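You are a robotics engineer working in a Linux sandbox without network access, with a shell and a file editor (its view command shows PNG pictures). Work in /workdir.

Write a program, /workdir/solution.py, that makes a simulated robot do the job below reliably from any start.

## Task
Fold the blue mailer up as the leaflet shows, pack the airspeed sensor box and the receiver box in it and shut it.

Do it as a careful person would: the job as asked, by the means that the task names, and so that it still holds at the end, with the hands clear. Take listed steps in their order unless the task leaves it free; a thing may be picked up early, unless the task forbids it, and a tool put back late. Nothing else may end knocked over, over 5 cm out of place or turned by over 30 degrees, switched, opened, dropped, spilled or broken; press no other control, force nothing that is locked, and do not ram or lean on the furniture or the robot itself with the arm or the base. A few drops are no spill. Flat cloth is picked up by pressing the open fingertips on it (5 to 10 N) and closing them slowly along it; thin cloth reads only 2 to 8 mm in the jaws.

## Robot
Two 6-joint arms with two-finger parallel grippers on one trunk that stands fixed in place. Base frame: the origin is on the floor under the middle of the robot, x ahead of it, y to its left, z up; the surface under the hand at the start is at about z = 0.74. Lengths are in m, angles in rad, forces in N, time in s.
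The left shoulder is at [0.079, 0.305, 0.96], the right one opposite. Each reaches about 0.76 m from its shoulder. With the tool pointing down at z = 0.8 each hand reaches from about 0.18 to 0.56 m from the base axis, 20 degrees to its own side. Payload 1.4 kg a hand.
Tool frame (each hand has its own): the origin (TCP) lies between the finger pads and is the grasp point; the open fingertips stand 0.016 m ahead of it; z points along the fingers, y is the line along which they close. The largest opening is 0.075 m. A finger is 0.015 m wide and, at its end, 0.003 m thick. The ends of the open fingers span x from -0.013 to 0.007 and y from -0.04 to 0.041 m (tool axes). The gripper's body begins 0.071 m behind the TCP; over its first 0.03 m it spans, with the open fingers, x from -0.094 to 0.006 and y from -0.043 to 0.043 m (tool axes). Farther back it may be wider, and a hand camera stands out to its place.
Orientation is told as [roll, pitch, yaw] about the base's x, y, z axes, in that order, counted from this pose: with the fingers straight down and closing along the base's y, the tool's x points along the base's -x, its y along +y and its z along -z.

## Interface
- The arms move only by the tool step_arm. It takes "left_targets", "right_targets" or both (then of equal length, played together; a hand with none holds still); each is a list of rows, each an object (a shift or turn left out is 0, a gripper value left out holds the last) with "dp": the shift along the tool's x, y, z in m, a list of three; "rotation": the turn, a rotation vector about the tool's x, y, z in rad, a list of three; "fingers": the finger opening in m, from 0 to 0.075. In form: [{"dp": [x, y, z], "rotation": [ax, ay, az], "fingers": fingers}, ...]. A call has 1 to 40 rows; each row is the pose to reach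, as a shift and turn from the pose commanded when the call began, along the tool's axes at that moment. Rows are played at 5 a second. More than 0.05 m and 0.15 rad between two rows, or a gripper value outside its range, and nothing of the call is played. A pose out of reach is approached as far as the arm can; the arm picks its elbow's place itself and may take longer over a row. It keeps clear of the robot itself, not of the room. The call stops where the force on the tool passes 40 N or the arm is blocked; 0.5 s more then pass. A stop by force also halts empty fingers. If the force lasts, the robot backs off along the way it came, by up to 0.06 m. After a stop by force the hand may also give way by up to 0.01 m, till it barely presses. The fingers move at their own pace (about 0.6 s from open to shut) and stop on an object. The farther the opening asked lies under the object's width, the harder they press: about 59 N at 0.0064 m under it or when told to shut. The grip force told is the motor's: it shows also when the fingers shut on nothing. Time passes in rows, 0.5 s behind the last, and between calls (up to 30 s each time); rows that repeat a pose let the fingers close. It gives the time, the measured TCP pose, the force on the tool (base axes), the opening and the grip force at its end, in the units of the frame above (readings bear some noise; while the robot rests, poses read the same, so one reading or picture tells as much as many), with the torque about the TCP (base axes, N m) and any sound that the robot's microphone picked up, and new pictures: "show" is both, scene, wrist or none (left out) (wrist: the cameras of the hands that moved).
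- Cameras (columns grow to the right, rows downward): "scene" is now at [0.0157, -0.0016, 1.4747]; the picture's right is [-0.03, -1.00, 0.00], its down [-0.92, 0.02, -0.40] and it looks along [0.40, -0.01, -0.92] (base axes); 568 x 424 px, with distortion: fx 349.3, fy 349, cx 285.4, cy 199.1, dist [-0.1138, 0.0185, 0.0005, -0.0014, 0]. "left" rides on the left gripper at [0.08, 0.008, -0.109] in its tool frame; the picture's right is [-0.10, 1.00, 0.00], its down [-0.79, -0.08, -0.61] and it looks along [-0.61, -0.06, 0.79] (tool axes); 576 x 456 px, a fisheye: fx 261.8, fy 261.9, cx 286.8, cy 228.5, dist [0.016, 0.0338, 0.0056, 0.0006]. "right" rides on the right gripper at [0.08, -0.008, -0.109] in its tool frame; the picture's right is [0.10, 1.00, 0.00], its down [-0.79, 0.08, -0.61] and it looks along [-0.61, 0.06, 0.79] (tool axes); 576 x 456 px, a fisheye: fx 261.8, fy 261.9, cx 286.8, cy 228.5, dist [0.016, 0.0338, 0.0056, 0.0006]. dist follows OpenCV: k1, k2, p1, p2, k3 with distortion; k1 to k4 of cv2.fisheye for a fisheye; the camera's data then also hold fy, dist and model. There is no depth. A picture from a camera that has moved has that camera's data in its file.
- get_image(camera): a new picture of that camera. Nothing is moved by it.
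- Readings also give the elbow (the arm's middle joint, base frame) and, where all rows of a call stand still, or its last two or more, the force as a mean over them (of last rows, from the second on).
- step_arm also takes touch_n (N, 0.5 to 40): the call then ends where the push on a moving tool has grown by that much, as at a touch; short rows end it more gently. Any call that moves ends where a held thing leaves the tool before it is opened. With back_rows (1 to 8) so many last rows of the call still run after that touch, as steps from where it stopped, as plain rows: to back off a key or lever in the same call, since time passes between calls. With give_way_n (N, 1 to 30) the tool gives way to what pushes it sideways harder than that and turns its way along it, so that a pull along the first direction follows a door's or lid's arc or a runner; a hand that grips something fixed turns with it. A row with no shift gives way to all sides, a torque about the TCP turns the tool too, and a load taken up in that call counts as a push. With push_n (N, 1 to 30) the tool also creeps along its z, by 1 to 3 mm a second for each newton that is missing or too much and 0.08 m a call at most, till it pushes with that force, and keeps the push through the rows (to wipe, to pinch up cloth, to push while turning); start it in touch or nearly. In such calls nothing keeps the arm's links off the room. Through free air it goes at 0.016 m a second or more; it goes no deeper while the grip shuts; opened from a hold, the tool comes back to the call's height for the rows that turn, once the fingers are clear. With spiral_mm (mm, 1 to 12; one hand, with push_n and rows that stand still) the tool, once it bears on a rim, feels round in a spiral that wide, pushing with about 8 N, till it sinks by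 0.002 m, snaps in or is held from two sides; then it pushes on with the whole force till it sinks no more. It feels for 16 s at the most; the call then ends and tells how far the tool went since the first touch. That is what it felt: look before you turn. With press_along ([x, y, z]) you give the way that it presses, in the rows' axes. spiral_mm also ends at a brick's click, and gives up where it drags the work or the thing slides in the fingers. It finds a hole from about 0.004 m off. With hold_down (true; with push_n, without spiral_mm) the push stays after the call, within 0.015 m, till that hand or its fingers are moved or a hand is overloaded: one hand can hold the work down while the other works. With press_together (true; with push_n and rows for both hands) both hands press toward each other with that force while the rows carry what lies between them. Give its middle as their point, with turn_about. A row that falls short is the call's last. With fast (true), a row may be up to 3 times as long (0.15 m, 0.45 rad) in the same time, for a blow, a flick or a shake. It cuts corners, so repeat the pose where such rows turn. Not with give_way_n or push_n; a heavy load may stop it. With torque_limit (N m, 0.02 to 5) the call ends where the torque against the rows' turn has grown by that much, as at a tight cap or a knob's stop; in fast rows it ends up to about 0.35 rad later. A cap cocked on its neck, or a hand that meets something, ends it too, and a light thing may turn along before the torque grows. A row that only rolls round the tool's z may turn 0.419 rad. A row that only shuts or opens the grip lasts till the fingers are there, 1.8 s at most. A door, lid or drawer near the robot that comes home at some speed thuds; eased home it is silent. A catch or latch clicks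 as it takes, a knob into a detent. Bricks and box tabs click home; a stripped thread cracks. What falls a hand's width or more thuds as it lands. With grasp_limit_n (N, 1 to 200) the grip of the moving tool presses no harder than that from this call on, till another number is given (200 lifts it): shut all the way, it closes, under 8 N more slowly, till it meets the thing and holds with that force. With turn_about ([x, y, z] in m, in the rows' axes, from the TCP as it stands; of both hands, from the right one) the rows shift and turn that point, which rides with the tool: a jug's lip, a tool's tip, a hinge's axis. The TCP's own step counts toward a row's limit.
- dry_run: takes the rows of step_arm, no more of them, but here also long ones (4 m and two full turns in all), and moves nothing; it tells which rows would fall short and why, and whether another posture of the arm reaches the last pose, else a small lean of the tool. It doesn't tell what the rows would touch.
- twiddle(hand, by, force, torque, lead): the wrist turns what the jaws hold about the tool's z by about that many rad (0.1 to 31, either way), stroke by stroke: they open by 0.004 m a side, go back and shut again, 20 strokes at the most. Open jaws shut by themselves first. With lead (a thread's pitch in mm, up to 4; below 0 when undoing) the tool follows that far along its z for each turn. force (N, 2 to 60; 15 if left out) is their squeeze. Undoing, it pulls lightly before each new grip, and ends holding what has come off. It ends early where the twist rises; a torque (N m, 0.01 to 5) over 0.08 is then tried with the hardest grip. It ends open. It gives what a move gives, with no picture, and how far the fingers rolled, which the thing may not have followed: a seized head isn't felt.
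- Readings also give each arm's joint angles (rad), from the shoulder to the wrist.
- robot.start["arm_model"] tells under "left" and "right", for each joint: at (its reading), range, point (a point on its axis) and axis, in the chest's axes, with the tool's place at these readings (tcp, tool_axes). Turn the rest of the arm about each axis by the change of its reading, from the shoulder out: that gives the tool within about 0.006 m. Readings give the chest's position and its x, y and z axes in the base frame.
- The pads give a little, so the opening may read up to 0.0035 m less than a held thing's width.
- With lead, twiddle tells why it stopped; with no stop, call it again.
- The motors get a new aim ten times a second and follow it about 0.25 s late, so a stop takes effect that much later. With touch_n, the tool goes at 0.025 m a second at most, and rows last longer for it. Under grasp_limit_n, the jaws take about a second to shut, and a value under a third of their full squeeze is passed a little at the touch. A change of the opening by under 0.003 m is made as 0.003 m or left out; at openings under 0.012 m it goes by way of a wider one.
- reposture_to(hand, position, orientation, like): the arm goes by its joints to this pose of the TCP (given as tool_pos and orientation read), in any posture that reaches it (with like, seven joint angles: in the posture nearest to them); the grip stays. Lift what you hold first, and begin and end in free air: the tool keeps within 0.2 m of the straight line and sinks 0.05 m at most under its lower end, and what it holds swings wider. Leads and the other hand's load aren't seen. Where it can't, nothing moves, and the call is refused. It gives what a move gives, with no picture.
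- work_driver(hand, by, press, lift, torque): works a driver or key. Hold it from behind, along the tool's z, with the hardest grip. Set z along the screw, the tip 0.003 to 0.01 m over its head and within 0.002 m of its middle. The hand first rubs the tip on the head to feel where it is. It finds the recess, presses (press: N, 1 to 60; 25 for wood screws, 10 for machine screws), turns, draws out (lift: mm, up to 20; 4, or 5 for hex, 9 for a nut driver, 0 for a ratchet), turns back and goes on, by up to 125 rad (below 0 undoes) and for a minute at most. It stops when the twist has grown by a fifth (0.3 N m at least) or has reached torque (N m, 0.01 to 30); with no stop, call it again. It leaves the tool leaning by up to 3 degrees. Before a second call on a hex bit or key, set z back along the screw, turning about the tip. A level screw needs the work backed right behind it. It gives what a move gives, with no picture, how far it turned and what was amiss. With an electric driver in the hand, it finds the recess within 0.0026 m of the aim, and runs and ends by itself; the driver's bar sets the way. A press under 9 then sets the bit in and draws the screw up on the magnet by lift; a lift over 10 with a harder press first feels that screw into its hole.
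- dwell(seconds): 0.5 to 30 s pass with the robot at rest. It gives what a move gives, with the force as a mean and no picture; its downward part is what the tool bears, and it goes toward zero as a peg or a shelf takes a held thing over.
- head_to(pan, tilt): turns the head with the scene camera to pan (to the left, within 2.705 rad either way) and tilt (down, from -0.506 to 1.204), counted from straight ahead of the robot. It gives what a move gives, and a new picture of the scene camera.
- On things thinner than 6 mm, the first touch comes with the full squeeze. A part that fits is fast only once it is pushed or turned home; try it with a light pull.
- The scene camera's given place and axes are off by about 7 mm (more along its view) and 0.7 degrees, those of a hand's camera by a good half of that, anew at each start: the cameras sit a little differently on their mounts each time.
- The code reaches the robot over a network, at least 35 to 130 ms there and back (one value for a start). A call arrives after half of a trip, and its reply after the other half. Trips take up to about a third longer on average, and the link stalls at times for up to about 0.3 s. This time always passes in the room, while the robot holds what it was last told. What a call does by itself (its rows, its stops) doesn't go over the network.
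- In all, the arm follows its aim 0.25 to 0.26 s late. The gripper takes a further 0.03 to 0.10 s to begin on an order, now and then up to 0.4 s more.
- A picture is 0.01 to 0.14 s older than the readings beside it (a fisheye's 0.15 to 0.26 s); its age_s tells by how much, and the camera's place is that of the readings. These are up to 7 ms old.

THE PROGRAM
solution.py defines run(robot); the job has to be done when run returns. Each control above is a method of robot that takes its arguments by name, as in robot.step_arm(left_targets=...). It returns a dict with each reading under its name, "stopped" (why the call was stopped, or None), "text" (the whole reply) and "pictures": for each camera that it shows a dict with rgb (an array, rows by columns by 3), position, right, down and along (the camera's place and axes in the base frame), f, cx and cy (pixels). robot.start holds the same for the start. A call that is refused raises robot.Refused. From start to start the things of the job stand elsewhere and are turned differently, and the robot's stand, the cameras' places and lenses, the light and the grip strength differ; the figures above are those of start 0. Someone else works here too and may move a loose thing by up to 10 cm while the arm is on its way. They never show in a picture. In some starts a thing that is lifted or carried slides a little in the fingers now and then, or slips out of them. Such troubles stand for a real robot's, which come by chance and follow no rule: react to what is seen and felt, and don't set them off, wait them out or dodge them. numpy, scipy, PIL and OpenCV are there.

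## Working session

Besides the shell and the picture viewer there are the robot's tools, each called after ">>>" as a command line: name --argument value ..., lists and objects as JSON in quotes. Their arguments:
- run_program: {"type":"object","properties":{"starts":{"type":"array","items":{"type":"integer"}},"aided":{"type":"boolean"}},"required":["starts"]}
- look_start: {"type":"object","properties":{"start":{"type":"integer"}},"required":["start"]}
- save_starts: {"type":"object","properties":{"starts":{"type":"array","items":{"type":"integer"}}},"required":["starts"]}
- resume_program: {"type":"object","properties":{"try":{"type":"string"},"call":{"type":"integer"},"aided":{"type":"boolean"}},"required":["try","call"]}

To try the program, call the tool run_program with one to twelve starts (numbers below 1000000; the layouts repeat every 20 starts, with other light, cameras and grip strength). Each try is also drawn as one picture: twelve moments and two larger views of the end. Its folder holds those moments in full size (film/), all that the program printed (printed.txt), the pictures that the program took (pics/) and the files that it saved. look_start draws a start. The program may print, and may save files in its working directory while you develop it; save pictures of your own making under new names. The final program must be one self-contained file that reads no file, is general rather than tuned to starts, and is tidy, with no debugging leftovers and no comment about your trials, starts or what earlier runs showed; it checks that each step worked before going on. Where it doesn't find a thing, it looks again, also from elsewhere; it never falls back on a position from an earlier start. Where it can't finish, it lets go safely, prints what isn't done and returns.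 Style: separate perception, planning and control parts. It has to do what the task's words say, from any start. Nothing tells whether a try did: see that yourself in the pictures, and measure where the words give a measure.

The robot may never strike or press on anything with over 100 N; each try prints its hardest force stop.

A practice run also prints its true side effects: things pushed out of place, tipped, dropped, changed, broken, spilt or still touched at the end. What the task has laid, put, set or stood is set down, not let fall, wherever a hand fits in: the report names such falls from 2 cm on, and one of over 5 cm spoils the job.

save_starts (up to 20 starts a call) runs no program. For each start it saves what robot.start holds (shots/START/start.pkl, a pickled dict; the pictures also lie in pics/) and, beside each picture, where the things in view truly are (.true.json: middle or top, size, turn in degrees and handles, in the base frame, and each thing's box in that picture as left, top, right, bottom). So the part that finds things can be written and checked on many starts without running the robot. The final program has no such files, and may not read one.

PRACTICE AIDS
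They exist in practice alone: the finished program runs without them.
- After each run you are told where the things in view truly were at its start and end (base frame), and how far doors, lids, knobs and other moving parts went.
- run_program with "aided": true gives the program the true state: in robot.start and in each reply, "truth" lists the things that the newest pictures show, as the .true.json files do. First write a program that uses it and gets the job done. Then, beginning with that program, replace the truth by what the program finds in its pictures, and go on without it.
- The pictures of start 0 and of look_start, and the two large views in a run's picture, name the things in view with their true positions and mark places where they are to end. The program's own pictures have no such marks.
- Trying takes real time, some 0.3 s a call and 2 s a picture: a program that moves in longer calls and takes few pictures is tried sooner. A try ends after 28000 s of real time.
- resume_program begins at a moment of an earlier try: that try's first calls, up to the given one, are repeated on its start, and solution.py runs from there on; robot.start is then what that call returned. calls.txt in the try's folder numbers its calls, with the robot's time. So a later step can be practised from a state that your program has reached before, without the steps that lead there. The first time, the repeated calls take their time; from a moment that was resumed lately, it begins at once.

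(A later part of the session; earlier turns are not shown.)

```bash
cd /workdir && cat src/p5_plans.py
```

```text
# ----------------------------------------------------------------------------------------
# Planning: the use of the table
# ----------------------------------------------------------------------------------------

GRASP_PITCH, GRASP_HEIGHT = 27.0, 5.0
WORK_X, WING_YAW, GRIP_X = 409.0, 5.0, 188.0


def choose_places(clear):
    """Where the blank is to lie while its wing is picked up, and where it is to be folded."""
    x, y = TABLE.cells[:, 0, 0], TABLE.cells[0, :, 1]
    lane = y[largest_patch(clear[(x > 340) & (x < 470)].mean(0, keepdims=True) > 0.75)[0]]
    middle = min(lane.max() - 320, max(lane.min() + 290, 0))
    depth = x[clear[:, np.abs(y - middle - 20) < 90].mean(1) > 0.8]
    ahead = min(max(depth.min() + 40, 268), depth.max() - 296)
    return vec(np.clip(ahead, 250, 290), middle, WING_YAW), vec(WORK_X, middle, 0)


def drag_zone(start, goal):
    """The cells that the flat blank passes over."""
    return TABLE.cover([face for t in np.linspace(-0.05, 1.15, 13)
                        for face in Mailer(start + t * (goal - start)).faces()], 10)


def work_zone(flat, work):
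    """The cells that the mailer and the hands low beside it need."""
    outlines = [apply(flat_frame(*place), block(*bounds, 0, 0)) for place, bounds in (
        (flat, (-130, 298, -152, 152)), (flat, (140, 250, 0, 215)), (flat, (-70, 70, -238, 238)),
        (work, (-150, 90, -238, 238)), (work, (-70, 60, -310, 310)))]
    return TABLE.cover(outlines)


def grasp(hand, place, height):
    """The aim, in the table frame, that takes a box across its long sides."""
    yaw = (-SIGN[hand] * place[2] + 88) % 180 - 88
    return aim(-9, 0, height, 0, 0, GRASP_PITCH).moved(flat_frame(*place[:2], -SIGN[hand] * yaw))


def choose_hand(arms, place, lean=12):
    """The nearer of the hands that can take a box there, or None."""
    hands = HANDS if place[1] > 0 else HANDS[::-1]
    return next((hand for hand in hands if arms[hand].reaches(grasp(hand, place, 3), lean)), None)


def choose_spot(arms, item, clear, zone):
    """The nearest place on the clear table and out of the zone that a box can be set down at."""
    hand, spots = choose_hand(arms, item.place), []
    for yaw in (0, -90 * SIGN.get(hand, 0)):
        def fitting(cells, margins):
            size = np.int32((item.size[:2] + margins) / TABLE.STEP) | 1
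            return cv2.erode(cells.astype(np.uint8), np.ones(size[::-1] if yaw else size, np.uint8)) > 0

        spots += [(norm(cell - item.place[:2]) + abs(yaw) / 3, *cell, yaw)
                  for cell in TABLE.cells[fitting(clear, (24, 36)) & fitting(~zone, (6, 6))]]
    for _, *spot in sorted(spots)[::5]:
        if hand and spot[0] > 230 and arms[hand].reaches(grasp(hand, spot, 3)):
            return np.array(spot)
    return None


# ----------------------------------------------------------------------------------------
# Planning: motions of the left hand in the mailer frame
# ----------------------------------------------------------------------------------------

SURVEY = [aim(*pose, opening=75) for pose in (
    (330, 170, 220, 0, 10, 15), (400, 190, 200, 45, 0, 25), (430, 150, 160, 90, 0, 25),
    (350, 115, 110, 90, -20, 30), (380, 130, 90, 20, 30, 10), (430, 140, 100, 10, 55, 10),
    (370, 130, 80, -15, 55, 10), (390, 110, 100, 0, 0, 27), (430, 220, 130, 0, 15, 0),
    (300, 230, 170, 20, 20, 25))]
LOOKOUT = aim(-70, 165, 140, 45, 10, 25, opening=75)

# Where one hand presses the mailer down while the other works.
HOLD_LID = aim(170, 50, CARD, 90, -12, 25).pushing(0, 0, -18)
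HOLD_FLAT_FLOOR = aim(0, 50, CARD, 90, -8, 33).pushing(0, 0, -14)
HOLD_FRONT_WALL = aim(-84, 45, CARD, 90, -14, 25).pushing(0, 0, -14)
HOLD_SIDE_FLAP = aim(0, 185, CARD, 0, 15, 0).pushing(0, 0, -14)
HOLD_FLOOR_BACK = aim(18, 36, CARD, 90, -10, 34).pushing(0, 0, -24)
HOLD_FLOOR = aim(5, 42, CARD, 90, -10, 22).pushing(0, 0, -22)
HOLD_FLOOR_FRONT = aim(-10, 35, CARD, 90, -8, 12).pushing(0, 0, -20)


def crease_force(angle, length, lever):
    """The push on a panel that holds its crease at that angle."""
    return 0.75 * length * np.radians(min(angle, 11 + 0.445 * (angle - 11))) / lever


def on_panel(name, angles, point, push, lean, at, opening=0.0):
    """An aim at a point of the flat blank, folded by the angles, pushing the way that its panel folds."""
    placed = panel_frames(angles)[name]
    return Aim(apply(placed, point), attitude(*lean), opening, push * placed[:3, 2], vec(*at))


def dragging(start, goal):
    """Aims in the table frame that press a fingertip on the flat blank and take it from place to place."""
    count = 1 + int(max(abs(goal - start) / [25, 25, 10]))
    points = [apply(flat_frame(*place), (95, 75, CARD)) for place in np.linspace(start, goal, count + 1)]
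    way = (points[-1] - points[-2]) / (norm(points[-1] - points[-2]) + 0.5)
    points.append(points[-1] + (8 + 0.08 * norm(points[-1] - points[0])) * way)
    return [Aim(point, attitude(0, 12, np.interp(point[0], [320, 560], [0, 25])), force=4.8 * way - 6 * Z)
            for point in points]


@dataclass
class Pry:
    """Lifts a flat flap by its cut edge: the outer finger pushes it towards its crease and up."""
    x: float
    edge: float
    length: float
    top: float
    push: float
    opening: float
    last_roll: float

    def at(self, out, height, inward=0, up=0):
        roll = np.interp(-out, [4, 30], [5, self.last_roll])
        return Aim(vec(self.x, self.edge + out, height), attitude(0, roll, 0), self.opening,
                   vec(0, -inward, up), vec(0, self.opening / 2, FINGER_END))

    def hover(self):
        return self.at(12, 30)

    def touch(self):
        return [self.at(*values) for values in (
            (12, 12), (9, 4), (8, 0, 0, -2), (8, 0, 0, -3), (0, 0, 4, -3), (0, 0, 6, -4),
            (0, 0, self.push, -4), (0, 0, self.push, -4))]

    def lift(self, out, height):
        """From where the finger has met the edge."""
        path = []
        for angle in np.linspace(0, self.top, 2 + int(np.radians(self.top) * self.length / 9))[1:]:
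            cos, sin = cos_sin(angle)
            end = out + self.length * (cos - 1), height + self.length * sin
            path.append(self.at(*end, self.push * cos, 1.7 - 0.6 * self.push * sin))
        return path + [self.at(end[0] + 4, end[1]), self.at(16, end[1]), self.at(16, end[1] + 25)]


PRY_WING = Pry(x=186, edge=WING_END, length=54, top=38, push=8, opening=75, last_roll=5)
PRY_SIDE = Pry(x=-6, edge=INNER_END, length=62, top=62, push=10, opening=50, last_roll=24)


def on_wing(back, wing, y=109, z=CARD / 2, yaw=14, opening=0.0, finger=0.0):
    """The jaws about the lid's wing; `finger` is the tool's y that is placed."""
    jaws = replace(aim(GRIP_X, y, z, yaw, 90, 0, opening), at=vec(0, finger, FINGER_END))
    return jaws.moved(panel_frames({"back": back, "left wing": wing})["left wing"])


def scooping_wing(y, z, down=0):
    return replace(on_wing(0, 43, yaw=0, opening=24, finger=12), point=vec(GRIP_X, y, z)).pushing(0, 0, -down)


def carrying_wing(grip, back, wing, push=1.0, down=0.0):
    """The back wall is turned by way of the lid and its wing, pinched at x = grip.

    What a push downward does to the wall is taken off the push sideways.
    """
    cos, sin = cos_sin(back)
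    force = push * crease_force(back, 180, WALL_HEIGHT)
    top = on_panel("back", {"back": back}, (LID_X, 100, CARD / 2), force, (), Z)
    if down:
        top = top.pushing(-max(force + down * cos, 0) / sin, 0, -down)
    tool = frame(origin=(grip - GRIP_X) * vec(cos, 0, sin)) @ on_wing(back, wing).tool
    return replace(top, attitude=tool[:3, :3], at=apply(inv(tool), top.point))


def tilting(grip, front, back, wing):
    """The same with the front wall held on the table, so that the floor rises about it."""
    return carrying_wing(grip, back, wing, 0).moved(inv(panel_frames({"front": front})["front"]))


def at_front_edge(front, depth, gap=0):
    """Shut fingers against the front wall's edge, their end some depth under it."""
    force = 0 if gap else crease_force(front, 180, 63)
    edge = on_panel("front", {"front": front}, (-WALL_X - WALL_HEIGHT, 27, 0), force, (90, -22, 34), (3, 0, FINGER_END))
    return replace(edge, point=edge.point - (gap + 1, 0, depth), force=edge.force + (0 if gap else X))


def on_front_wall(front, push=1.0, pitch=46):
    return on_panel("front", {"front": front}, (-WALL_X - 52, 26, -2), push * crease_force(front, 180, 52),
                    (90, -22, pitch), (3, 0, FINGER_END))


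def sweeping_side(angle, way):
    """The side of the fingertip that meets a panel that is swept over, by the panel's angle."""
    return -2.5 + way * np.interp(angle, [50, 120], [5.5, -5.5]), 0, FINGER_END


def on_ear(wall, wall_angle, ear, yaw, height, push=1.0, gap=0, roll=62):
    way = 1 if wall == "back" else -1
    return on_panel(f"left {wall} ear", {wall: wall_angle, f"left {wall} ear": ear},
                    (way * (WALL_X + height), EAR_Y + 41, -gap), push * crease_force(ear, 57, 41),
                    (yaw, roll, 5), sweeping_side(ear, way))


def folding_ear(wall, wall_angle):
    """Aims beside the flat ear, then round to well past square, and back out.

    The finger pushes low and rises as it goes, so that the wall does not tip and ground the ear.
    """
    yaws = (-3, -3, -5, -8, -15, -24, -28, -30) if wall == "back" else (-5, -5, -5, -5, -5, -5, -5, -3)
    fold = [on_ear(wall, np.interp(ear, [90, 150], [wall_angle, 72]), ear, yaw, height, 1, 0 if ear else 20, roll)
            for ear, yaw, height, roll in zip((0, 15, 40, 65, 90, 112, 133, 157 if wall == "back" else 153), yaws,
                                              (11, 11, 13, 14, 15, 14, 13, 13), (48, 50, 55, 60, 62, 62, 62, 62))]
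    yaw = -25 if wall == "back" else -8
    leave = [on_ear(wall, 74, 122, yaw, 10, roll=60), on_ear(wall, 74, 100, yaw, 8, 0.5, roll=58),
             aim(0, 125, 18, yaw, 58, 5), aim(0, 175, 30, -5, 50, 5)]
    return [fold[0].shifted(0, 40, 12), fold[0].shifted(0, 20, 2)] + fold, leave


def straightening(wall):
    """Aims that push a leaning wall past upright, from its end."""
    way, yaw = (1, 4) if wall == "back" else (-1, -8)
    before, pushed, after = (
        on_panel(wall, {wall: angle}, (way * (WALL_X + 34), 82, -gap), push, (yaw, 66, 5), sweeping_side(0, way))
        for angle, gap, push in ((69, 12, 0), (97, 0, 1), (80, 8, 0)))
    return [before.shifted(0, 60, 20), before, pushed, after, after.shifted(0, 60, 20)]


SIDE_X = -20.0


def side_angles(outer, top, inner):
    return {"left outer": outer, "left top": top, "left inner": inner}


def scooping_side(y, z, down=0):
    return Aim(vec(0, y, z), attitude(0, 52, 15), 0, -down * Z, vec(3, 2, FINGER_END))


def raising_side():
    """The inner finger lifts the side flap by the back of its inner wall, opening as it goes."""
    return [on_panel("left inner", side_angles(outer, top, inner), (np.interp(outer, [20, 80], [0, SIDE_X]), INNER_Y + 42, -1),
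                     0.7, (0, roll, pitch), (2, -opening / 2 - 1, FINGER_END), opening)
            for outer, top, inner, roll, pitch, opening in (
                (20, 6, 18, 52, 15, 0), (42, 8, 20, 56, 20, 0), (64, 9, 22, 58, 22, 30), (84, 10, 24, 58, 22, 70))]


def rolling_side():
    """The inner finger rolls the inner wall over while the outer one backs the outer wall."""
    path = []
    for top, inner, height in ((16, 48, 44), (18, 72, 40), (18, 95, 36), (20, 115, 32), (22, 128, 30)):
        angles = side_angles(87, top, inner)
        finger = on_panel("left inner", angles, (SIDE_X, INNER_Y + 42, -0.5), 0, (), Z)
        _, out, up = on_panel("left outer", angles, (0, SIDE_Y + height, 0), 0, (), Z).point - finger.point
        opening = np.hypot(out, up)
        path.append(Aim(finger.point, attitude(0, np.degrees(np.arctan2(-up, out)), 19), opening,
                        vec(0, -1, -1 - (inner > 80)), vec(2, -opening / 2, FINGER_END)))
    return path


def astride_side(z, opening, y=90, down=0):
    return Aim(vec(SIDE_X, y, z), attitude(0, 0, 16), opening, -down * Z, vec(2, 0, FINGER_END))


def over_side(z, down=0):
    return Aim(vec(SIDE_X, 88, z), attitude(0, 0, 14), 0, -down * Z, vec(2, 0, FINGER_END))


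def behind_wing(wing, yaw, push=1.0, gap=0, roll=65):
    return on_panel("left wing", {"back": 88.5, "lid": -1, "left wing": wing}, (184, WING_Y + 42, -gap),
                    push * 75 / 42, (yaw, roll, 5), sweeping_side(wing, 1))


def folding_wing(most):
    """Aims behind the standing lid's wing, then round to well past square, and back out."""
    start = behind_wing(0, 0, 0, gap=16, roll=55)
    fold = [behind_wing(wing, yaw) for wing, yaw in (
        (20, 0), (45, -2), (70, -7), (92, -15), (115, -24), (135, -30), (152, -33), (most, -34))]
    leave = [behind_wing(*values) for values in ((135, -30, 0.5), (105, -20, 0.2), (80, -10, 0))]
    return [aim(10, 170, 140, 10, 55, 5), start.shifted(0, 28, 15), start] + fold, leave + [aim(-10, 150, 130, 0, 60, 5)]


def beside_mailer(x):
    return aim(x, 250, 95, 0, 0, GRASP_PITCH)


def packing():
    """Aims that bring a box in over the front wall and between the wings, and the one that sets it down."""
    jaws = aim(-7, 27, CARD + GRASP_HEIGHT + 2, 0, -7, GRASP_PITCH)
    return [jaws.shifted(-65, 150, 88), jaws.shifted(-65, 0, 88), jaws.shifted(0, 0, 88), jaws]


def on_tuck(tuck, lid, opening=0.0, down=0):
    """The jaws about the tuck flap, from above its corner."""
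    placed = panel_frames({"back": 89, "lid": lid, "tuck": tuck})["tuck"]
    return Aim(apply(placed, (TUCK_X + 42, 48, CARD / 2)), placed[:3, :3] @ turn(90 * Y) @ attitude(90, 0, 52),
               opening, -down * Z, (FINGER_END - 8) * Z)


def astride_lid(lid, tuck, lever, down, roll=None, opening=None, gap=0):
    """The near fingertip on the tuck flap; the far one as far from their crease on the lid, unless told."""
    frames = panel_frames({"back": 89.3, "lid": lid, "tuck": tuck})
    near = apply(frames["tuck"], (TUCK_X + lever, 10, -gap))
    ahead, _, up = apply(frames["lid"], (TUCK_X - lever, 10, -gap)) - near
    if roll is None:
        roll, opening = np.degrees(np.arctan2(-up, ahead)), np.hypot(ahead, up)
    return Aim(near, attitude(90, roll, 32), opening, -down * Z, vec(2, -opening / 2, FINGER_END))


def on_lid(lid, roll, opening, down=0, gap=0):
    """The far fingertip on the lid."""
    point = apply(panel_frames({"back": 89.3, "lid": lid})["lid"], (TUCK_X - 45, 10, -gap))
    return Aim(point, attitude(90, roll, 32), opening, -down * Z, vec(2, opening / 2, FINGER_END))


def shutting():
    """One quick move: the tuck flap is bent under, led in behind the front wall and the lid pressed home."""
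    bend = [astride_lid(lid, tuck, 50, down, roll, opening) for lid, tuck, down, roll, opening in (
        (1, 55, 0, 0, 60), (4, 75, 1.5, 4, 60), (8, 97, 2.5, 8, 60), (12, 120, 2.5, 14, 56))]
    lead = [astride_lid(lid, 124, lever, down) for lid, lever, down in (
        (15, 48, 2.5), (30, 47, 2), (45, 46, 2), (57, 45, 2), (65, 45, 2))]
    press = [on_lid(*values) for values in (
        (67, -25, 46, 2), (70, -10, 52, 2), (78, 5, 52, 2), (88, 10, 40, 3), (90, 10, 40, 6))]
    return bend + lead + press
```

```bash
cd /workdir && cat src/p6_job.py; cat dev/tail.py dev/real.py dev/tr.py dev/show.py dev/ed.py
```

```text
# ----------------------------------------------------------------------------------------
# The job
# ----------------------------------------------------------------------------------------

def named(hand, **angles):
    """Angles or ranges by crease, with the side panels taken on that hand's side."""
    return {name if name in PANELS else f"{hand} {name.replace('_', ' ')}": value for name, value in angles.items()}


class Job:
    """Carries out the plans, looking before and after each."""

    def __init__(self, robot):
        self.arms = Arms(robot)
        self.items = [Item("airspeed sensor box", "white", vec(76, 48, 19)), Item("receiver box", "yellow", vec(64, 42, 18))]
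        self.mailer = self.clear = self.flat_place = self.work_place = None
        self.grip = None        # where the wing is pinched, while it is
        self.doubts = {}        # creases that may have moved since the last look, and their ranges

    # Moving and looking

    def placed(self, hand, aims):
        return [each.for_hand(hand).moved(self.mailer.pose) for each in aims]

    def move(self, hand, *aims, **options):
        """Plays aims that were planned in the mailer frame."""
        self.arms.play({hand: self.placed(hand, aims)}, **options)

    def lift(self, hand, height):
        here = self.arms[hand].aim
        self.arms.play({hand: [here.shifted(0, 0, 0), here.shifted(0, 0, height)]}, stride=25, rest=0)

    def withdraw(self, *hands):
        """From free air to the places that the mailer is looked at from."""
        x, y, yaw = self.mailer.place
        stand = flat_frame(np.clip(x, 390, 450), y, np.clip(yaw, -10, 10))
        self.arms.play({hand: [LOOKOUT.for_hand(hand).moved(stand)] for hand in hands}, rest=3)

    def views(self, hands=HANDS):
        return [View(self.arms, hand, self.arms.picture(hand)) for hand in hands]

    def expect(self, hand, **changes):
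        """Notes where creases should now stand: the likeliest angle, the least and the most."""
        changes = named(hand, **changes)
        self.mailer = self.mailer.folded({name: angles[0] for name, angles in changes.items()})
        self.doubts.update({name: angles[1:] for name, angles in changes.items()})

    def look(self, hands=HANDS):
        """Updates the mailer and returns how far it is from where it was."""
        before = self.mailer.place
        self.mailer, _ = follow_mailer(self.views(hands), self.mailer, self.doubts, 0.2 if self.grip is None else 2)
        self.doubts = {}
        return norm((self.mailer.place - before) * [1, 1, 2])

    def hover(self, paths):
        """Brings the hands over their work and makes sure that the mailer is still there."""
        for _ in range(3):
            self.arms.play({hand: self.placed(hand, aims) for hand, aims in paths.items()}, rest=3)
            if self.look(list(paths)) < 8:
                return
            paths = {hand: aims[-1:] for hand, aims in paths.items()}
        raise Trouble("the mailer does not keep its place")

    def hold(self, hand, press):
        over = press.shifted(0, 0, 60 if self.mailer["front"] < 20 else 100)
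        self.hover({hand: [over.shifted(-45, 0, 10)] * (self.mailer["left wing"] + self.mailer["right wing"] > 60) + [over]})
        self.move(hand, press.shifted(0, 0, 25), rest=0)
        self.move(hand, *replace(press, point=press.point + 2 * Z).landing(), rest=2)

    def let_go(self, hand):
        self.lift(hand, 105)
        if self.mailer["left wing"] + self.mailer["right wing"] > 60:
            self.arms.play({hand: [self.arms[hand].aim.shifted(-45, 0, 5)]}, rest=0)

    # Getting ready

    def survey(self):
        views = []
        for pose in SURVEY:
            self.arms.play({hand: [pose.for_hand(hand)] for hand in HANDS}, rest=3)
            views += self.views()
        for hand in HANDS:
            fit_mount([view for view in views if view.arm is self.arms[hand]])
        self.mailer, _ = find_blank(views)
        for arm in self.arms.arm.values():
            arm.restate()
        for item in self.items:
            item.place = find_item(views, item)
        self.clear = find_clear_table(views, self.mailer, self.items)
        self.flat_place, self.work_place = choose_places(self.clear)
        self.feel_table()

    def pick(self, item):
        """Takes a box and returns the hand that holds it."""
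        hand = choose_hand(self.arms, item.place)
        if not hand:
            raise Trouble(f"the {item.name} is out of reach")
        for _ in range(3):
            self.arms.play({hand: [grasp(hand, item.place, 75).opened(75)]}, rest=3)
            before, item.place = item.place, find_item(self.views([hand]), item, within=140)
            if norm(item.place[:2] - before[:2]) < 15:
                break
        jaws = grasp(hand, item.place, GRASP_HEIGHT).opened(item.size[1] + 20)
        self.arms.play({hand: [jaws.shifted(0, 0, 30), *jaws.landing()]}, rest=2)
        self.arms.play({hand: [jaws.opened(0)]}, rest=4, grasp_limit_n=10)
        if abs(self.arms[hand].opening - item.size[1]) > 6:
            raise Trouble(f"the {item.name} is not in the jaws")
        return hand

    def set_down(self, hand, item, way, jaws, clearance):
        """Carries the box along a way, which begins straight upward, and lets it go at the aim `jaws`."""
        here = self.arms[hand].aim
        self.arms.play({hand: [here.shifted(0, 0, way[0].point[2] - here.point[2]), *way]}, stride=22, holding=True)
        self.arms.play({hand: jaws.pushing(0, 0, -1).landing()}, stride=20, rest=2, holding=True)
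        self.arms.play({hand: [jaws.opened(item.size[1] + clearance)]}, rest=2, grasp_limit_n=200)
        self.lift(hand, 100)

    def make_room(self, zone, later_zone):
        """Sets boxes that lie in a zone aside, if possible out of the later zone too."""
        for item, other in zip(self.items, self.items[::-1]):
            if (TABLE.cover([item.corners(item.place)]) & zone).any():
                clear = self.clear & ~TABLE.cover([other.corners(other.place), *self.mailer.faces()], 4)
                spot = choose_spot(self.arms, item, clear, zone | later_zone)
                spot = choose_spot(self.arms, item, clear, zone) if spot is None else spot
                if spot is not None:
                    hand = self.pick(item)
                    jaws = grasp(hand, spot, GRASP_HEIGHT)
                    self.set_down(hand, item, [jaws.shifted(0, 0, 24)], jaws, 20)
                    item.place = spot
                    self.withdraw(hand)

    def press_blank(self, goal):
        """Sets a fingertip of each hand on the flat blank and returns their ways to a place."""
        paths = {hand: [each.for_hand(hand) for each in dragging(self.mailer.place * flip, goal * flip)]
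                 for hand, flip in zip(HANDS, (vec(1, 1, 1), vec(1, -1, -1)))}
        self.arms.play({hand: [path[0].shifted(0, 0, 50)] for hand, path in paths.items()}, rest=0)
        self.arms.play({hand: path[0].pushing(0, 0, -6).landing() for hand, path in paths.items()}, rest=2)
        return paths

    def feel_table(self):
        """Takes the fingertips' height from a touch."""
        paths = self.press_blank(self.mailer.place)
        for arm in self.arms.arm.values():
            arm.sag += arm.miss[2] - 1.2
            arm.calibrate(arm.errors)
            arm.restate()
        self.arms.play({hand: [path[0].shifted(0, 0, 70)] for hand, path in paths.items()}, rest=3)

    def drag(self, goal):
        """Slides the flat blank to a place."""
        for _ in range(6):
            if (abs(goal - self.mailer.place) < [9, 15, 4]).all():
                return
            self.arms.play({hand: path + [path[-1], path[-1].pushing(0, 0, -3), path[-1].shifted(0, 0, 10), path[-1].shifted(0, 0, 70)]
                            for hand, path in self.press_blank(goal).items()}, rest=3)
            self.mailer = replace(self.mailer, place=self.mailer.place + 0.85 * (goal - self.mailer.place))
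            self.look()

    def arrange(self):
        later = work_zone(self.flat_place, self.work_place)
        self.make_room(drag_zone(self.mailer.place, self.flat_place), later)
        self.drag(self.flat_place)
        self.withdraw(*HANDS)
        self.make_room(later, later)

    # Folding

    def pry(self, hand, pry):
        self.hover({hand: [pry.hover().shifted(0, 0, 40), pry.hover()]})
        self.move(hand, *pry.touch(), rest=0)
        _, out, height = self.arms[hand].miss @ self.mailer.pose[:3, :3] * [1, SIGN[hand], 1]
        self.move(hand, *pry.lift(out, height), rest=3)

    def pry_wing(self):
        self.hold("right", HOLD_LID)
        self.pry("left", PRY_WING)
        self.expect("left", wing=(11, 0, 30))
        self.look()
        self.lift("right", 60)

    def raise_back_wall(self):
        arm = self.arms["left"]
        self.hold("right", HOLD_FLAT_FLOOR)
        self.hover({"left": [scooping_wing(147, 50)]})
        self.move("left", *scooping_wing(144, 1, 0.5).landing(), rest=0)
        self.move("left", scooping_wing(119, 1, 0.5), stride=10)
        self.move("left", on_wing(0, 42, 119, -1, 4, 24, 12), on_wing(0, 42, 109, -1, 14, 24, 12), stride=8)
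        self.move("left", on_wing(0, 42, z=7, opening=14), on_wing(0, 42), stride=4, rest=4)
        if not 1.2 < arm.opening < 4:
            raise Trouble("the wing is not in the jaws")
        grip = self.grip = GRIP_X + arm.miss @ self.mailer.pose[:3, 0] + 3
        self.move("left", *(carrying_wing(grip, *angles) for angles in ((10, 36), (22, 30), (34, 25), (47, 21), (60, 17), (72, 15))),
                  holding=True)
        self.move("left", carrying_wing(grip, 72, 15, 0), holding=True)
        self.expect("left", back=(60, 45, 80), lid=(12, -5, 25), wing=(15, 5, 25), front=(0, -3, 5))
        self.lift("right", 80)

    def tilt_floor(self):
        here, grip = self.arms["left"].aim, self.grip
        goal = carrying_wing(grip, 72, 15, 0).shifted(16, 0, -4).pushing(1, 0, 0).moved(flat_frame(*self.work_place + [8, 0, -4]))
        self.arms.play({"left": [here.pushing(0, 0, -1), goal]}, stride=15, rest=2, holding=True)
        self.mailer = Mailer(self.work_place, self.mailer.angles)
        self.hold("right", HOLD_FRONT_WALL)
        self.move("left", *(tilting(grip, *angles) for angles in (
            (0, 68, 15), (15, 62, 14), (30, 55, 12), (45, 45, 11), (60, 35, 10), (78, 22, 8))), holding=True)
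        self.move("left", *(tilting(grip, *angles) for angles in ((60, 35, 10), (45, 45, 11), (34, 50, 12))), holding=True)
        self.lift("right", 70)
        self.move("left", tilting(grip, 17, 58, 14), tilting(grip, 0, 64, 15).shifted(4, 0, -3), holding=True)
        self.expect("left", front=(34, 10, 50), back=(58, 45, 80), lid=(6, -5, 20))
        self.withdraw("right")
        self.look(["right"])

    def fold_back_wall(self):
        grip = self.grip
        self.hold("right", HOLD_SIDE_FLAP)
        path = ((70, 14, 0), (82, 12, 2), (95, 7, 5), (108, 2, 5), (120, -3, 5), (132, -5, 5))
        ways = [self.mailer.pose[:3, :3] @ turn(-back * Y) @ Z for back, _, _ in path]
        self.arms.track("left", self.placed("left", [carrying_wing(grip, back, wing, 1, down) for back, wing, down in path]),
                        3, [np.outer(way, way) for way in ways], holding=True)
        self.move("left", carrying_wing(grip, 143, -5, 1, 10), holding=True)
        self.arms.wait(30)
        last = carrying_wing(grip, 88, -3, 0)
        self.move("left", carrying_wing(grip, 122, -5, 0.5), carrying_wing(grip, 104, -5, 0.2), last, holding=True)
        self.move("left", last.opened(50), rest=3)
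        self.grip = None
        self.move("left", last.opened(50).backed(45), aim(20, 200, 130, 0, 40, 0, 50), rest=0)
        self.let_go("right")
        self.expect("left", back=(84, 50, 95), lid=(0, -10, 35), wing=(5, -10, 25))
        self.withdraw(*HANDS)
        self.look()

    def fold_front_wall(self, hand="right"):
        self.hold(OTHER[hand], HOLD_FLOOR_BACK)
        front = self.mailer["front"]
        start = at_front_edge(front, 18, gap=12)
        self.move(hand, aim(-110, 100, 100, 90, -10, 15), start.shifted(0, 0, 40), start)
        self.arms.track(hand, self.placed(hand, [
            at_front_edge(front, 18), *(at_front_edge(angle, depth) for angle, depth in ((50, 15), (68, 12)) if angle > front + 5),
            on_front_wall(80, pitch=40), *map(on_front_wall, (92, 104, 116, 128, 138)), on_front_wall(142, 2.5)]), 4)
        self.arms.wait(30)
        self.move(hand, on_front_wall(120, 0.4), on_front_wall(95, 0.2), on_front_wall(70, 0))
        self.lift(hand, 60)
        self.withdraw(hand)
        self.let_go(OTHER[hand])
        self.expect(hand, front=(82, 20, 95), back=(self.mailer["back"], 65, 95))
        self.withdraw(OTHER[hand])
        self.look()

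    def fold_ears(self, hand):
        if min(self.mailer["front"], self.mailer["back"]) < 62:
            raise Trouble("the walls are not up")
        self.hold(OTHER[hand], HOLD_FLOOR)
        self.move(hand, aim(0, 190, 100, 20, 40, 10), rest=0)
        for wall in ("back", "front"):
            fold, leave = folding_ear(wall, self.mailer[wall])
            self.move(hand, *fold[:3], rest=2)
            self.move(hand, *fold[3:6], stride=12, rest=0)
            self.move(hand, *fold[6:], stride=12)
            self.arms.wait(25)
            self.move(hand, *leave, stride=20)
            self.expect(hand, **{wall: (72, 55, 95)})
        if hand == "left":
            for wall in ("back", "front"):
                self.move(hand, *straightening(wall), stride=20)
                self.expect(hand, **{wall: (84, 60, 95)})
        self.expect(hand, back_ear=(95, 0, 115), front_ear=(95, 0, 115))
        self.move(hand, aim(0, 190, 100, 20, 45, 10), rest=0)
        self.withdraw(hand)
        if hand == "right":
            self.let_go("left")
            self.withdraw("left")
        self.look()

    def pry_side(self, hand):
        if hand == "right":
            self.hold(OTHER[hand], HOLD_FLOOR)
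        self.pry(hand, PRY_SIDE)
        self.expect(hand, inner=(15, 0, 45), top=(2, -3, 20))
        self.look()

    def roll_side(self, hand):
        arm, clicks = self.arms[hand], self.arms.clicks
        self.arms.play({OTHER[hand]: [self.arms[OTHER[hand]].aim.pushing(0, 0, -13)]}, rest=0)
        self.move(hand, scooping_side(240, 45), scooping_side(238, 8))
        raising = raising_side()
        self.move(hand, scooping_side(234, 1, 2), scooping_side(214, 1, 2), scooping_side(207, 10), raising[0], stride=12)
        self.move(hand, *raising[1:], stride=20)
        for step in rolling_side():
            self.move(hand, step, stride=20, rest=0)
        self.move(hand, astride_side(30, 26, 83, 3), astride_side(17, 28, 82, 3), stride=10, rest=2)
        self.arms.play({OTHER[hand]: [self.arms[OTHER[hand]].aim.shifted(0, 0, 7)]})
        for pinch in (30, 200, 200):
            self.move(hand, astride_side(17, 0, 88), rest=9, grasp_limit_n=pinch)
< truncated lines 295-309 >
...3, grasp_limit_n=200)
        self.move(hand, astride_side(95, 30))
        self.expect(hand, outer=(90, 0, 100), top=(82, 0, 100), inner=(98, 0, 105), front=(88, 70, 95), back=(88, 70, 95),
                    back_ear=(90, 80, 100), front_ear=(90, 80, 100))
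        self.withdraw(hand)
        self.let_go(OTHER[hand])
        self.withdraw(OTHER[hand])
        self.look()

    def fold_wing(self, hand):
        self.hold(OTHER[hand], HOLD_FLOOR_FRONT)
        fold, leave = folding_wing(163)
        self.move(hand, *fold[:3])
        self.move(hand, *fold[3:])
        self.arms.wait(15)
        self.move(hand, *leave, rest=0)
        self.expect(hand, wing=(96, 0, 115), lid=(0, -15, 15))
        self.withdraw(hand)
        self.let_go(OTHER[hand])
        self.withdraw(OTHER[hand])
        self.look()

    def pack(self, item):
        hand = choose_hand(self.arms, item.place)
        passage = beside_mailer(min(item.place[0] - self.mailer.place[0], 130))
        self.move(hand, passage.opened(75), rest=0)
        self.pick(item)
        *way, jaws = self.placed(hand, [passage, *packing()])
        self.set_down(hand, item, way, jaws, 7)
        self.arms.play({hand: [self.arms[hand].aim.shifted(-70, 0, 15)]}, rest=0)
        self.withdraw(hand)
        self.look()

    def fold_tuck(self):
        hand = HANDS[int(self.mailer.place[1] < 0)]
        jaws = on_tuck(0, self.mailer["lid"], 40)
        self.move(hand, aim(0, 170, 260, 90, 0, 45, 40), jaws.backed(60), jaws)
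        self.move(hand, jaws.opened(0), rest=4)
        self.move(hand, *(on_tuck(tuck, lid, down=4) for tuck, lid in ((20, 2), (45, 5), (65, 8), (82, 9))))
        self.arms.wait(10)
        self.move(hand, on_tuck(50, 4, down=1))
        self.move(hand, on_tuck(50, 4, 40), rest=3)
        self.move(hand, on_tuck(50, 4, 40).backed(60), rest=3)
        self.expect(hand, tuck=(49, 0, 80), lid=(0, -15, 15))
        self.look()

    def shut(self):
        hand = HANDS[int(self.mailer.place[1] < 0)]
        start = astride_lid(self.mailer["lid"] + 1, self.mailer["tuck"], 50, 0, -8, 60, gap=8)
        self.move(hand, aim(-50, 90, 245, 90, -20, 35, 60), start.shifted(-10, 10, 20), start)
        self.move(hand, *shutting(), rest=3)
        self.move(hand, on_lid(90, 10, 40), on_lid(90, 10, 40, gap=60), rest=0)
        self.expect(hand, lid=(91, 0, 95), tuck=(88, 40, 100), wing=(90, 80, 100))
        self.withdraw(hand)
        self.look()

    def steps(self):
        return [(self.survey,), (self.arrange,), (self.pry_wing,), (self.raise_back_wall,), (self.tilt_floor,),
                (self.fold_back_wall,), (self.fold_front_wall,),
                (self.fold_ears, "right"), (self.fold_ears, "left"), (self.pry_side, "left"), (self.roll_side, "left"),
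                (self.pry_side, "right"), (self.roll_side, "right"),
                (self.fold_wing, "left"), (self.fold_wing, "right"),
                (self.pack, self.items[0]), (self.pack, self.items[1]), (self.fold_tuck,), (self.shut,)]


def run(robot):
    job = Job(robot)
    for step, *arguments in job.steps():
        step(*arguments)

# ---------------- dev tail ----------------
import pickle,time,traceback,glob
np.set_printoptions(precision=1,suppress=True,linewidth=200)
NAMES={'front wall':'front','back wall':'back','lid':'lid','tuck flap':'tuck'}
for w_ in HANDS:
    for k_,v_ in (('outer wall','outer'),('wall top','top'),('inner wall','inner'),('back ear','back ear'),('front ear','front ear'),('lid wing','wing')): NAMES[w_+' '+k_]=w_+' '+v_
def ab(n): return {'front':'F','back':'B','lid':'L','tuck':'T'}.get(n) or n[0]+{'outer':'O','top':'P','inner':'I','back ear':'BE','front ear':'FE','wing':'W'}[n.split(' ',1)[1]]
def true_mailer(T):
    m=T.get('blue mailer'); P={NAMES[k[12:]]:t for k,t in T.items() if k[12:] in NAMES and k.startswith('blue mailer') and 'now' in t}; a={k:t['now'] for k,t in P.items()}
    if not m: return None,a
    A=[(0,0)];B=[m['centre'][:2]]
    for n,p in {'front':(-56.4,0),'back':(56.4,0),'left outer':(0,93.2),'right outer':(0,-93.2)}.items():
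        if n in P and 'pivot' in P[n]: A.append(p); B.append(P[n]['pivot'][:2])
    A=np.array(A,float);B=1000*np.array(B); yaw=(m['yaw']+180)%180-90
    if len(A)>2:
        u=A-A.mean(0); b=B-B.mean(0); yaw=np.clip(np.degrees(np.arctan2((u[:,0]*b[:,1]-u[:,1]*b[:,0]).sum(),(u*b).sum())),yaw-.5,yaw+.5)
    place=np.r_[B.mean(0)-turn(yaw*Z)[:2,:2]@A.mean(0),yaw]
    for n,s,kids in (('back',1,('lid','left back ear','right back ear')),('front',-1,('left front ear','right front ear'))):
        v=[apply(inv(flat_frame(*place)),1000*np.array(P[k]['pivot'])-740*Z) for k in kids if k in P and 'pivot' in P[k]]
        if n not in a and v and not m['tilt']: a[n]=float(np.degrees(np.arctan2(v[0][2]-1.3,s*v[0][0]-56.4)).round())
    return place,a
class Spy:
    def __init__(s,robot): s.robot=robot; s.start=robot.start; s.Refused=robot.Refused; s.n=0; s.truth={}; s.trace=[]; s.time=0
    def __getattr__(s,name):
        def f(**kw):
            s.n+=1; r=getattr(s.robot,name)(**kw); s.truth.update({t['name']:t for t in r.get('truth',[])}); s.time=r.get('time',s.time)
            odd=[l[:110] for l in r['text'].split('\n') if 'reach' in l or 'heard' in l or 'stop' in l.lower()]
            if odd: print('  !!',s.n,odd)
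            s.last=r; return r
        return f
def fmt(a,keys=None): return ' '.join(f'{ab(k)}={v:.0f}' for k,v in a.items() if (k in keys if keys is not None else abs(v)>=1))
DEV=dict(G=np.eye(4),looks=[],states={},step='',known={},trace=[])
def shot(v): return dict(hand=v.arm.hand,pic={**v.picture,'rgb':cv2.imencode('.png',v.picture['rgb'])[1]},arms={a.hand:(a.reading,a.joints,a.opening) for a,_,_ in v.stance})
_views=Job.views
def views(s,hands=HANDS):
    spy=s.arms.robot; spy.truth={}; V=_views(s,hands)
    DEV['looks'].append(dict(step=DEV['step'],n=spy.n,shots=[shot(v) for v in V],truth=dict(spy.truth),prior=s.mailer and (s.mailer.place,dict(s.mailer.angles)),doubts=dict(s.doubts),items=[i.place for i in s.items],known=dict(DEV['known'])))
    return V
Job.views=views
def gauged(place):
    M=DEV['G']@flat_frame(*place); return vec(M[0,3],M[1,3],turn_vector(M[:3,:3])[2])
_look=Job.look
def look(s,*a,**k):
    doubts=dict(s.doubts); before=s.mailer.place; t0=time.process_time(); d=_look(s,*a,**k); spy=s.arms.robot; place,ang=true_mailer(spy.truth); DEV['known'].update(ang)
    DEV['looks'][-1]['result']=(s.mailer.place,dict(s.mailer.angles)); note=''
    if place is not None:
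        e=s.mailer.place-gauged(place); bad={k:s.mailer[k]-v for k,v in ang.items() if abs(s.mailer[k]-v)>5}
        if norm(e*[1,1,2])>4.5: note+=f' PLACE-ERR{e}'
        if bad: note+=' ERR '+fmt(bad)
        if CHEAT:
            s.mailer=Mailer(gauged(place) if norm(e*[1,1,2])>4.5 else s.mailer.place,{**s.mailer.angles,**ang}); d=norm((s.mailer.place-before)*[1,1,2])
    if doubts or note or VERBOSE: print(f'  look {spy.n}',s.mailer.place,fmt(ang if CHEAT else s.mailer.angles,doubts),note)
    return d
Job.look=look
_play=Arms.play
def play(s,paths,**k):
    _play(s,paths,**k); spy=s.robot; place,ang=true_mailer({t['name']:t for t in spy.last.get('truth',[])}); DEV['known'].update(ang)
    DEV['trace'].append(dict(step=DEV['step'],n=spy.n,time=spy.time,place=None if place is None else gauged(place),ang=ang,tilt=spy.truth.get('blue mailer',{}).get('tilt'),
        hands={h:(s[h].aim.point,s[h].miss,s[h].aim.force,s[h].opening,spy.last.get(h+'_finger_force'),s[h].aim.force-np.linalg.solve(s[h].softness,s[h].miss),s[h].tool) for h in paths},items={n:spy.truth[n] for n in ('airspeed sensor box','receiver box') if n in spy.truth}))
Arms.play=play
def run(robot):
    spy=Spy(robot); first=0
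    if RESUME:
        old=pickle.load(open(glob.glob(f'/workdir/runs/{RESUME[0]}*')[0]+'/dev.pkl','rb')); spy.start=old['start']; job=Job(spy); spy.n=RESUME[1]
        DEV.update(G=old['G'],states={k:v for k,v in old['states'].items() if k<=spy.n}); first,state=DEV['states'][spy.n]; thaw(job,state)
    else: job=Job(spy)
    DEV['start']={k:v for k,v in spy.start.items() if k!='pictures'}
    try:
        for i in range(first,min(len(job.steps()),LAST)):
            step,*args=job.steps()[i]; DEV['states'][spy.n]=(i,freeze(job)); DEV['step']=step.__name__+''.join(' '+getattr(a,'colour',a) for a in args)
            print(f'{i} {DEV["step"]} @{spy.n} t{spy.time:.0f}'); step(*args)
            if i==0:
                place,_=true_mailer(spy.truth)
                if place is not None: DEV['G']=job.mailer.pose@inv(flat_frame(*place))
                print('  ',job.mailer.place,job.flat_place,[i.place for i in job.items])
        DEV['states'][spy.n]=(i+1,freeze(job))
    except Exception as e: print('FAILED',spy.n,repr(e),'' if isinstance(e,Trouble) else traceback.format_exc()[-900:])
    finally:
        DEV['cal']={h:(job.arms[h].errors,job.arms[h].mount) for h in HANDS}; pickle.dump(DEV,open('dev.pkl','wb'))
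def plain(o):
    if isinstance(o,(Aim,Row,Mailer,Item)): return ('@',type(o).__name__,{k:plain(v) for k,v in vars(o).items()})
    if isinstance(o,list): return [plain(v) for v in o]
    if isinstance(o,dict): return {k:plain(v) for k,v in o.items()}
    return copy(o)
def rich(o):
    if isinstance(o,tuple) and len(o)==3 and isinstance(o[0],str) and o[0]=='@': return globals()[o[1]](**{k:rich(v) for k,v in o[2].items()})
    if isinstance(o,list): return [rich(v) for v in o]
    if isinstance(o,dict): return {k:rich(v) for k,v in o.items()}
    return o
def freeze(job): return plain({k:v for k,v in vars(job).items() if k!='arms'}),{h:plain({k:v for k,v in vars(job.arms[h]).items() if 'chain' not in k}) for h in HANDS},job.arms.clicks
def thaw(job,state):
    vars(job).update(rich(state[0])); job.arms.clicks=state[2]
    for h in HANDS: vars(job.arms[h]).update(rich(state[1][h])); job.arms[h].calibrate(job.arms[h].errors)
import glob,pickle,time,sys,os
for f in sorted(glob.glob('/workdir/src/p*.py')): exec(compile(open(f).read(),f,'exec'))
np.set_printoptions(precision=2,suppress=True,linewidth=200)
class Still:
    def __init__(s,st): s.start=st
def tru(r,n):
    for t in r.get('truth',[]):
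        if t['name']==n: return t
def overlay(view,mailer,reach=3,extra=()):
    im=cv2.resize((255*(view.picture['rgb'][...,::-1]/255.)**0.75).astype(np.uint8),None,fx=2,fy=2,interpolation=cv2.INTER_CUBIC)
    im[cv2.resize(view.usable,None,fx=2,fy=2)<0.5,2]+=50
    p=view.expected_edges(mailer,PANELS)[0]; o=view.find_edges(mailer,reach)[0]
    for (u,v),d in zip(view.project(p),o): cv2.circle(im,(int(2*u+.5),int(2*v+.5)),2,(0,255,0) if abs(d)<1.5 else (0,0,255),-1)
    for P in extra: cv2.polylines(im,[cv2.convexHull(np.int32(2*view.project(P)))],True,(255,0,255))
    return im
def survey(s,run='077'):
    st,L=pickle.load(open(f'/workdir/runs/{run}_start{s}/log.pkl','rb')); A=Arms(Still(st)); V=[]
    for r,_ in L:
        [A[h].note(r) for h in HANDS]; V+=[View(A,h,r['pictures'][h]) for h in HANDS]
    return st,A,V
CHEAT=False;VERBOSE=False;RESUME=None;LAST=99
exec(open('/workdir/dev/tail.py').read().split('class Spy')[0])
def load(run):
    D=pickle.load(open(f'/workdir/runs/{run}/dev.pkl','rb')); A=Arms(Still(D['start']))
    for h in HANDS: A[h].calibrate(D['cal'][h][0]); A[h].mount=D['cal'][h][1]
    return D,A
def views_of(A,L):
    V=[]
    for s in L['shots']:
        for h,(r,j,o) in s['arms'].items(): A[h].reading,A[h].joints,A[h].opening=r,j,o
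        V.append(View(A,s['hand'],{**s['pic'],'rgb':cv2.imdecode(s['pic']['rgb'],1)}))
    return V
def truth_of(D,L):
    p,a=true_mailer(L['truth'])
    if p is None: return None,a
    M=D['G']@flat_frame(*p); return Mailer(vec(M[0,3],M[1,3],turn_vector(M[:3,:3])[2]),{**L['known'],**a}),a
def wire(view,mailer,scale=1,edges=True):
    im=cv2.resize((255*(view.picture['rgb'][...,::-1]/255.)**0.7).astype(np.uint8),None,fx=scale,fy=scale,interpolation=cv2.INTER_CUBIC)
    im[cv2.resize(view.usable,im.shape[1::-1])<0.5,2]+=40
    if edges:
        p=view.expected_edges(mailer,PANELS)[0]; o=view.find_edges(mailer,3)[0]
        for (u,v),d in zip(view.project(p),o): cv2.circle(im,(int(scale*u+.5),int(scale*v+.5)),1,(0,255,0) if abs(d)<1.5 else (0,0,255),-1)
    return im
def sheet(ims,cols=3,name='tmp/a.png'):
    ims=ims+[ims[0]*0]*(-len(ims)%cols); cv2.imwrite('/workdir/'+name,np.vstack([np.hstack(ims[i:i+cols]) for i in range(0,len(ims),cols)]))
# python dev/tr.py 078_start0 [from] [to]
import pickle,sys,numpy as np,glob
np.set_printoptions(precision=0,suppress=True,linewidth=220,formatter={'float':lambda x:f'{x:.0f}'})
D=pickle.load(open(glob.glob(f'/workdir/runs/{sys.argv[1]}')[0]+'/dev.pkl','rb')); a=int(sys.argv[2]) if len(sys.argv)>2 else 0; b=int(sys.argv[3]) if len(sys.argv)>3 else 9999
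def ab(n): return {'front':'F','back':'B','lid':'L','tuck':'T'}.get(n) or n[0]+{'outer':'O','top':'P','inner':'I','back ear':'BE','front ear':'FE','wing':'W'}[n.split(' ',1)[1]]
K={};P=None;st=''
for t in D['trace']:
    ch={k:v for k,v in t['ang'].items() if abs(v-K.get(k,0))>=1}; K.update(ch); mv=t['place'] is not None and (P is None or np.abs(t['place']-P).max()>.8)
    if mv: P=t['place']
    if a<=t['n']<=b:
        if t['step']!=st: st=t['step']; print('--',st)
        print(t['n'],f"t{t['time']:.0f}",' '.join(f"{h[0]}{v[0]} m{v[1]}"+(f" f{v[2]}" if np.abs(v[2]).max()>.5 else '')+(f" F{v[5]}" if len(v)>5 and np.abs(v[5]-v[2]).max()>1.5 else '')+f" w{v[3]:.0f}"+(f" g{v[4]:.0f}" if np.isscalar(v[4]) and v[3]>1 and v[4]>1.5 else '') for h,v in t['hands'].items()),'|',f'({P[0]:.0f} {P[1]:.0f} {P[2]:.1f})' if mv else '',f"tilt{t['tilt']:.0f}" if t['tilt'] else '',' '.join(f'{ab(k)}={v:.0f}' for k,v in ch.items()))
# python dev/show.py run n1,n2 [truth|result|none] [scale] [cols]
exec(open('/workdir/dev/real.py').read())
D,A=load(sys.argv[1]); ns=list(map(int,sys.argv[2].split(','))); mode=(sys.argv+['truth'])[3]; sc=float((sys.argv+['1','1'])[4]) if len(sys.argv)>4 else 1; ims=[]
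for L in D['looks']:
    if L['n'] in ns:
        m=truth_of(D,L)[0] if mode=='truth' else Mailer(*L.get('result',L['prior']))
        for v in views_of(A,L): im=wire(v,m,sc,mode!='none'); cv2.putText(im,f"{L['n']} {v.arm.hand}",(5,20),0,.6,(0,255,255)); ims.append(im)
sheet(ims,int(sys.argv[5]) if len(sys.argv)>5 else min(3,len(ims)))
import glob
def sub(old,new,n=1):
    hits=[p for p in sorted(glob.glob('/workdir/src/p*.py'))+['/workdir/dev/tail.py'] if old in open(p).read()]
    assert len(hits)==1,(len(hits),old[:70]); s=open(hits[0]).read(); assert n==0 or s.count(old)==n,(s.count(old),old[:70]); open(hits[0],'w').write(s.replace(old,new))
def between(a,b,new):
    "replaces from the start of a up to the start of b"
    hits=[p for p in sorted(glob.glob('/workdir/src/p*.py'))+['/workdir/dev/tail.py'] if a in open(p).read()]
    assert len(hits)==1,(len(hits),a[:70]); s=open(hits[0]).read(); assert s.count(a)==1,a; i=s.index(a); j=s.index(b,i+1) if b else len(s); open(hits[0],'w').write(s[:i]+new+s[j:])
```

```bash
cd /workdir && sed -n 280,316p src/p6_job.py; python dev/tr.py 087_start11 40 57; python dev/tr.py 087_start17 245 273; cat runs/087_start11/printed.txt
```

```text
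        self.look()

    def roll_side(self, hand):
        arm, clicks = self.arms[hand], self.arms.clicks
        self.arms.play({OTHER[hand]: [self.arms[OTHER[hand]].aim.pushing(0, 0, -13)]}, rest=0)
        self.move(hand, scooping_side(240, 45), scooping_side(238, 8))
        raising = raising_side()
        self.move(hand, scooping_side(234, 1, 2), scooping_side(214, 1, 2), scooping_side(207, 10), raising[0], stride=12)
        self.move(hand, *raising[1:], stride=20)
        for step in rolling_side():
            self.move(hand, step, stride=20, rest=0)
        self.move(hand, astride_side(30, 26, 83, 3), astride_side(17, 28, 82, 3), stride=10, rest=2)
        self.arms.play({OTHER[hand]: [self.arms[OTHER[hand]].aim.shifted(0, 0, 7)]})
        for pinch in (30, 200, 200):
            self.move(hand, astride_side(17, 0, 88), rest=9, grasp_limit_n=pinch)
            if arm.opening < 10.5:
                break
            self.move(hand, astride_side(14, 24, 84, 2), rest=3)
        for pinch in (5, 8, 5):
            self.move(hand, astride_side(17, 14), astride_side(36, 14), stride=8, rest=2, grasp_limit_n=200)
            self.move(hand, astride_side(36, 0), rest=6)
            self.move(hand, astride_side(36, 0), rest=3, grasp_limit_n=pinch)
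            for down in range(2 * pinch - 2, 2 * pinch + 14, 3):
                self.move(hand, astride_side(36, 0, down=down), rest=2)
                if self.arms.clicks > clicks or arm.miss[2] < -18:
                    break
            self.move(hand, astride_side(36 + arm.miss[2], 0), rest=1)
            if self.arms.clicks > clicks:
                break
        self.move(hand, astride_side(arm.aim.point[2], 30), rest=3, grasp_limit_n=200)
        self.move(hand, astride_side(95, 30))
        self.expect(hand, outer=(90, 0, 100), top=(82, 0, 100), inner=(98, 0, 105), front=(88, 70, 95), back=(88, 70, 95),
                    back_ear=(90, 80, 100), front_ear=(90, 80, 100))
        self.withdraw(hand)
        self.let_go(OTHER[hand])
        self.withdraw(OTHER[hand])
        self.look()
-- arrange
40 t48 l[364 1 3] m[2 1 -0] f[0 0 -6] w0 r[365 -149 3] m[-1 -0 2] f[0 0 -6] w0 |   
41 t51 l[348 -3 73] m[1 -2 -0] w0 r[376 -153 73] m[-0 1 -2] w0 | (270 -85 5.5)  
44 t54 l[304 72 140] m[-0 -1 -2] w75 r[337 -256 140] m[-2 0 -2] w75 |   B=-1 F=1
45 t60 l[464 126 75] m[2 0 1] w75 |   B=-0
47 t62 l[463 129 5] m[-0 0 1] w68 |   
48 t65 l[463 129 5] m[-0 1 -2] w48 g7 |   
49 t70 l[503 184 29] m[-3 1 -3] w48 g7 |   
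50 t72 l[503 184 5] m[-4 2 -3] f[0 0 -1] w48 g6 |   
51 t73 l[503 184 5] m[-2 1 -1] w68 |   
52 t75 l[503 184 105] m[0 2 1] w68 |   
53 t78 l[304 72 140] m[-2 -0 -1] w74 |   B=-1
54 t82 r[508 -344 75] m[0 -1 1] w75 |   B=-0
56 t84 r[510 -344 5] m[2 -1 2] w62 |   
57 t90 r[510 -344 5] m[2 -3 2] w0 |   
-- fold_wing left
246 t583 r[399 -126 103] m[1 1 1] w0 |   
248 t584 r[399 -125 28] m[-0 0 1] w0 |   
249 t587 r[399 -125 5] m[-3 -3 1] f[0 0 -20] w0 |   
250 t591 l[482 37 128] m[-0 0 0] w0 |   
251 t594 l[454 -46 129] m[2 3 -0] f[2 -0 -0] w0 |   lW=154 L=-5
253 t612 l[393 60 130] m[1 -1 -1] w0 |   lW=92 L=-2
254 t615 l[332 73 140] m[-2 1 -2] w75 |   
255 t618 r[399 -125 110] m[2 1 2] w0 |   
256 t619 r[354 -125 115] m[1 -0 0] w0 |   
257 t622 r[344 -257 140] m[-2 -1 -0] w75 |   
-- fold_wing right
260 t625 l[396 -58 103] m[1 -0 1] w0 |   
262 t627 l[397 -56 28] m[1 -0 -1] w0 |   
263 t630 l[397 -56 5] m[-3 -0 -2] f[0 0 -20] w0 |   
264 t633 r[491 -211 128] m[4 -0 4] w0 |   
265 t636 r[457 -131 129] m[-8 5 -3] f[2 1 -0] w0 |   rW=112 L=-19 B=84
267 t654 r[403 -241 130] m[0 2 1] w0 |   B=89 rW=53
268 t657 r[344 -258 140] m[2 -0 0] w75 |   L=-8
269 t660 l[397 -56 110] m[0 1 -2] w0 |   T=-1
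270 t661 l[352 -56 115] m[-1 0 -4] w0 |   
271 t664 l[332 72 140] m[-1 -1 -2] w75 |   
0 survey @0 t0
   [ 281.  -110.5  -16.2] [268. -84.   5.] [array([466. , 134.5,  80. ]), array([ 516.5, -348. ,  155.5])]
1 arrange @33 t37
FAILED 57 Trouble('the receiver box is not in the jaws') 
```

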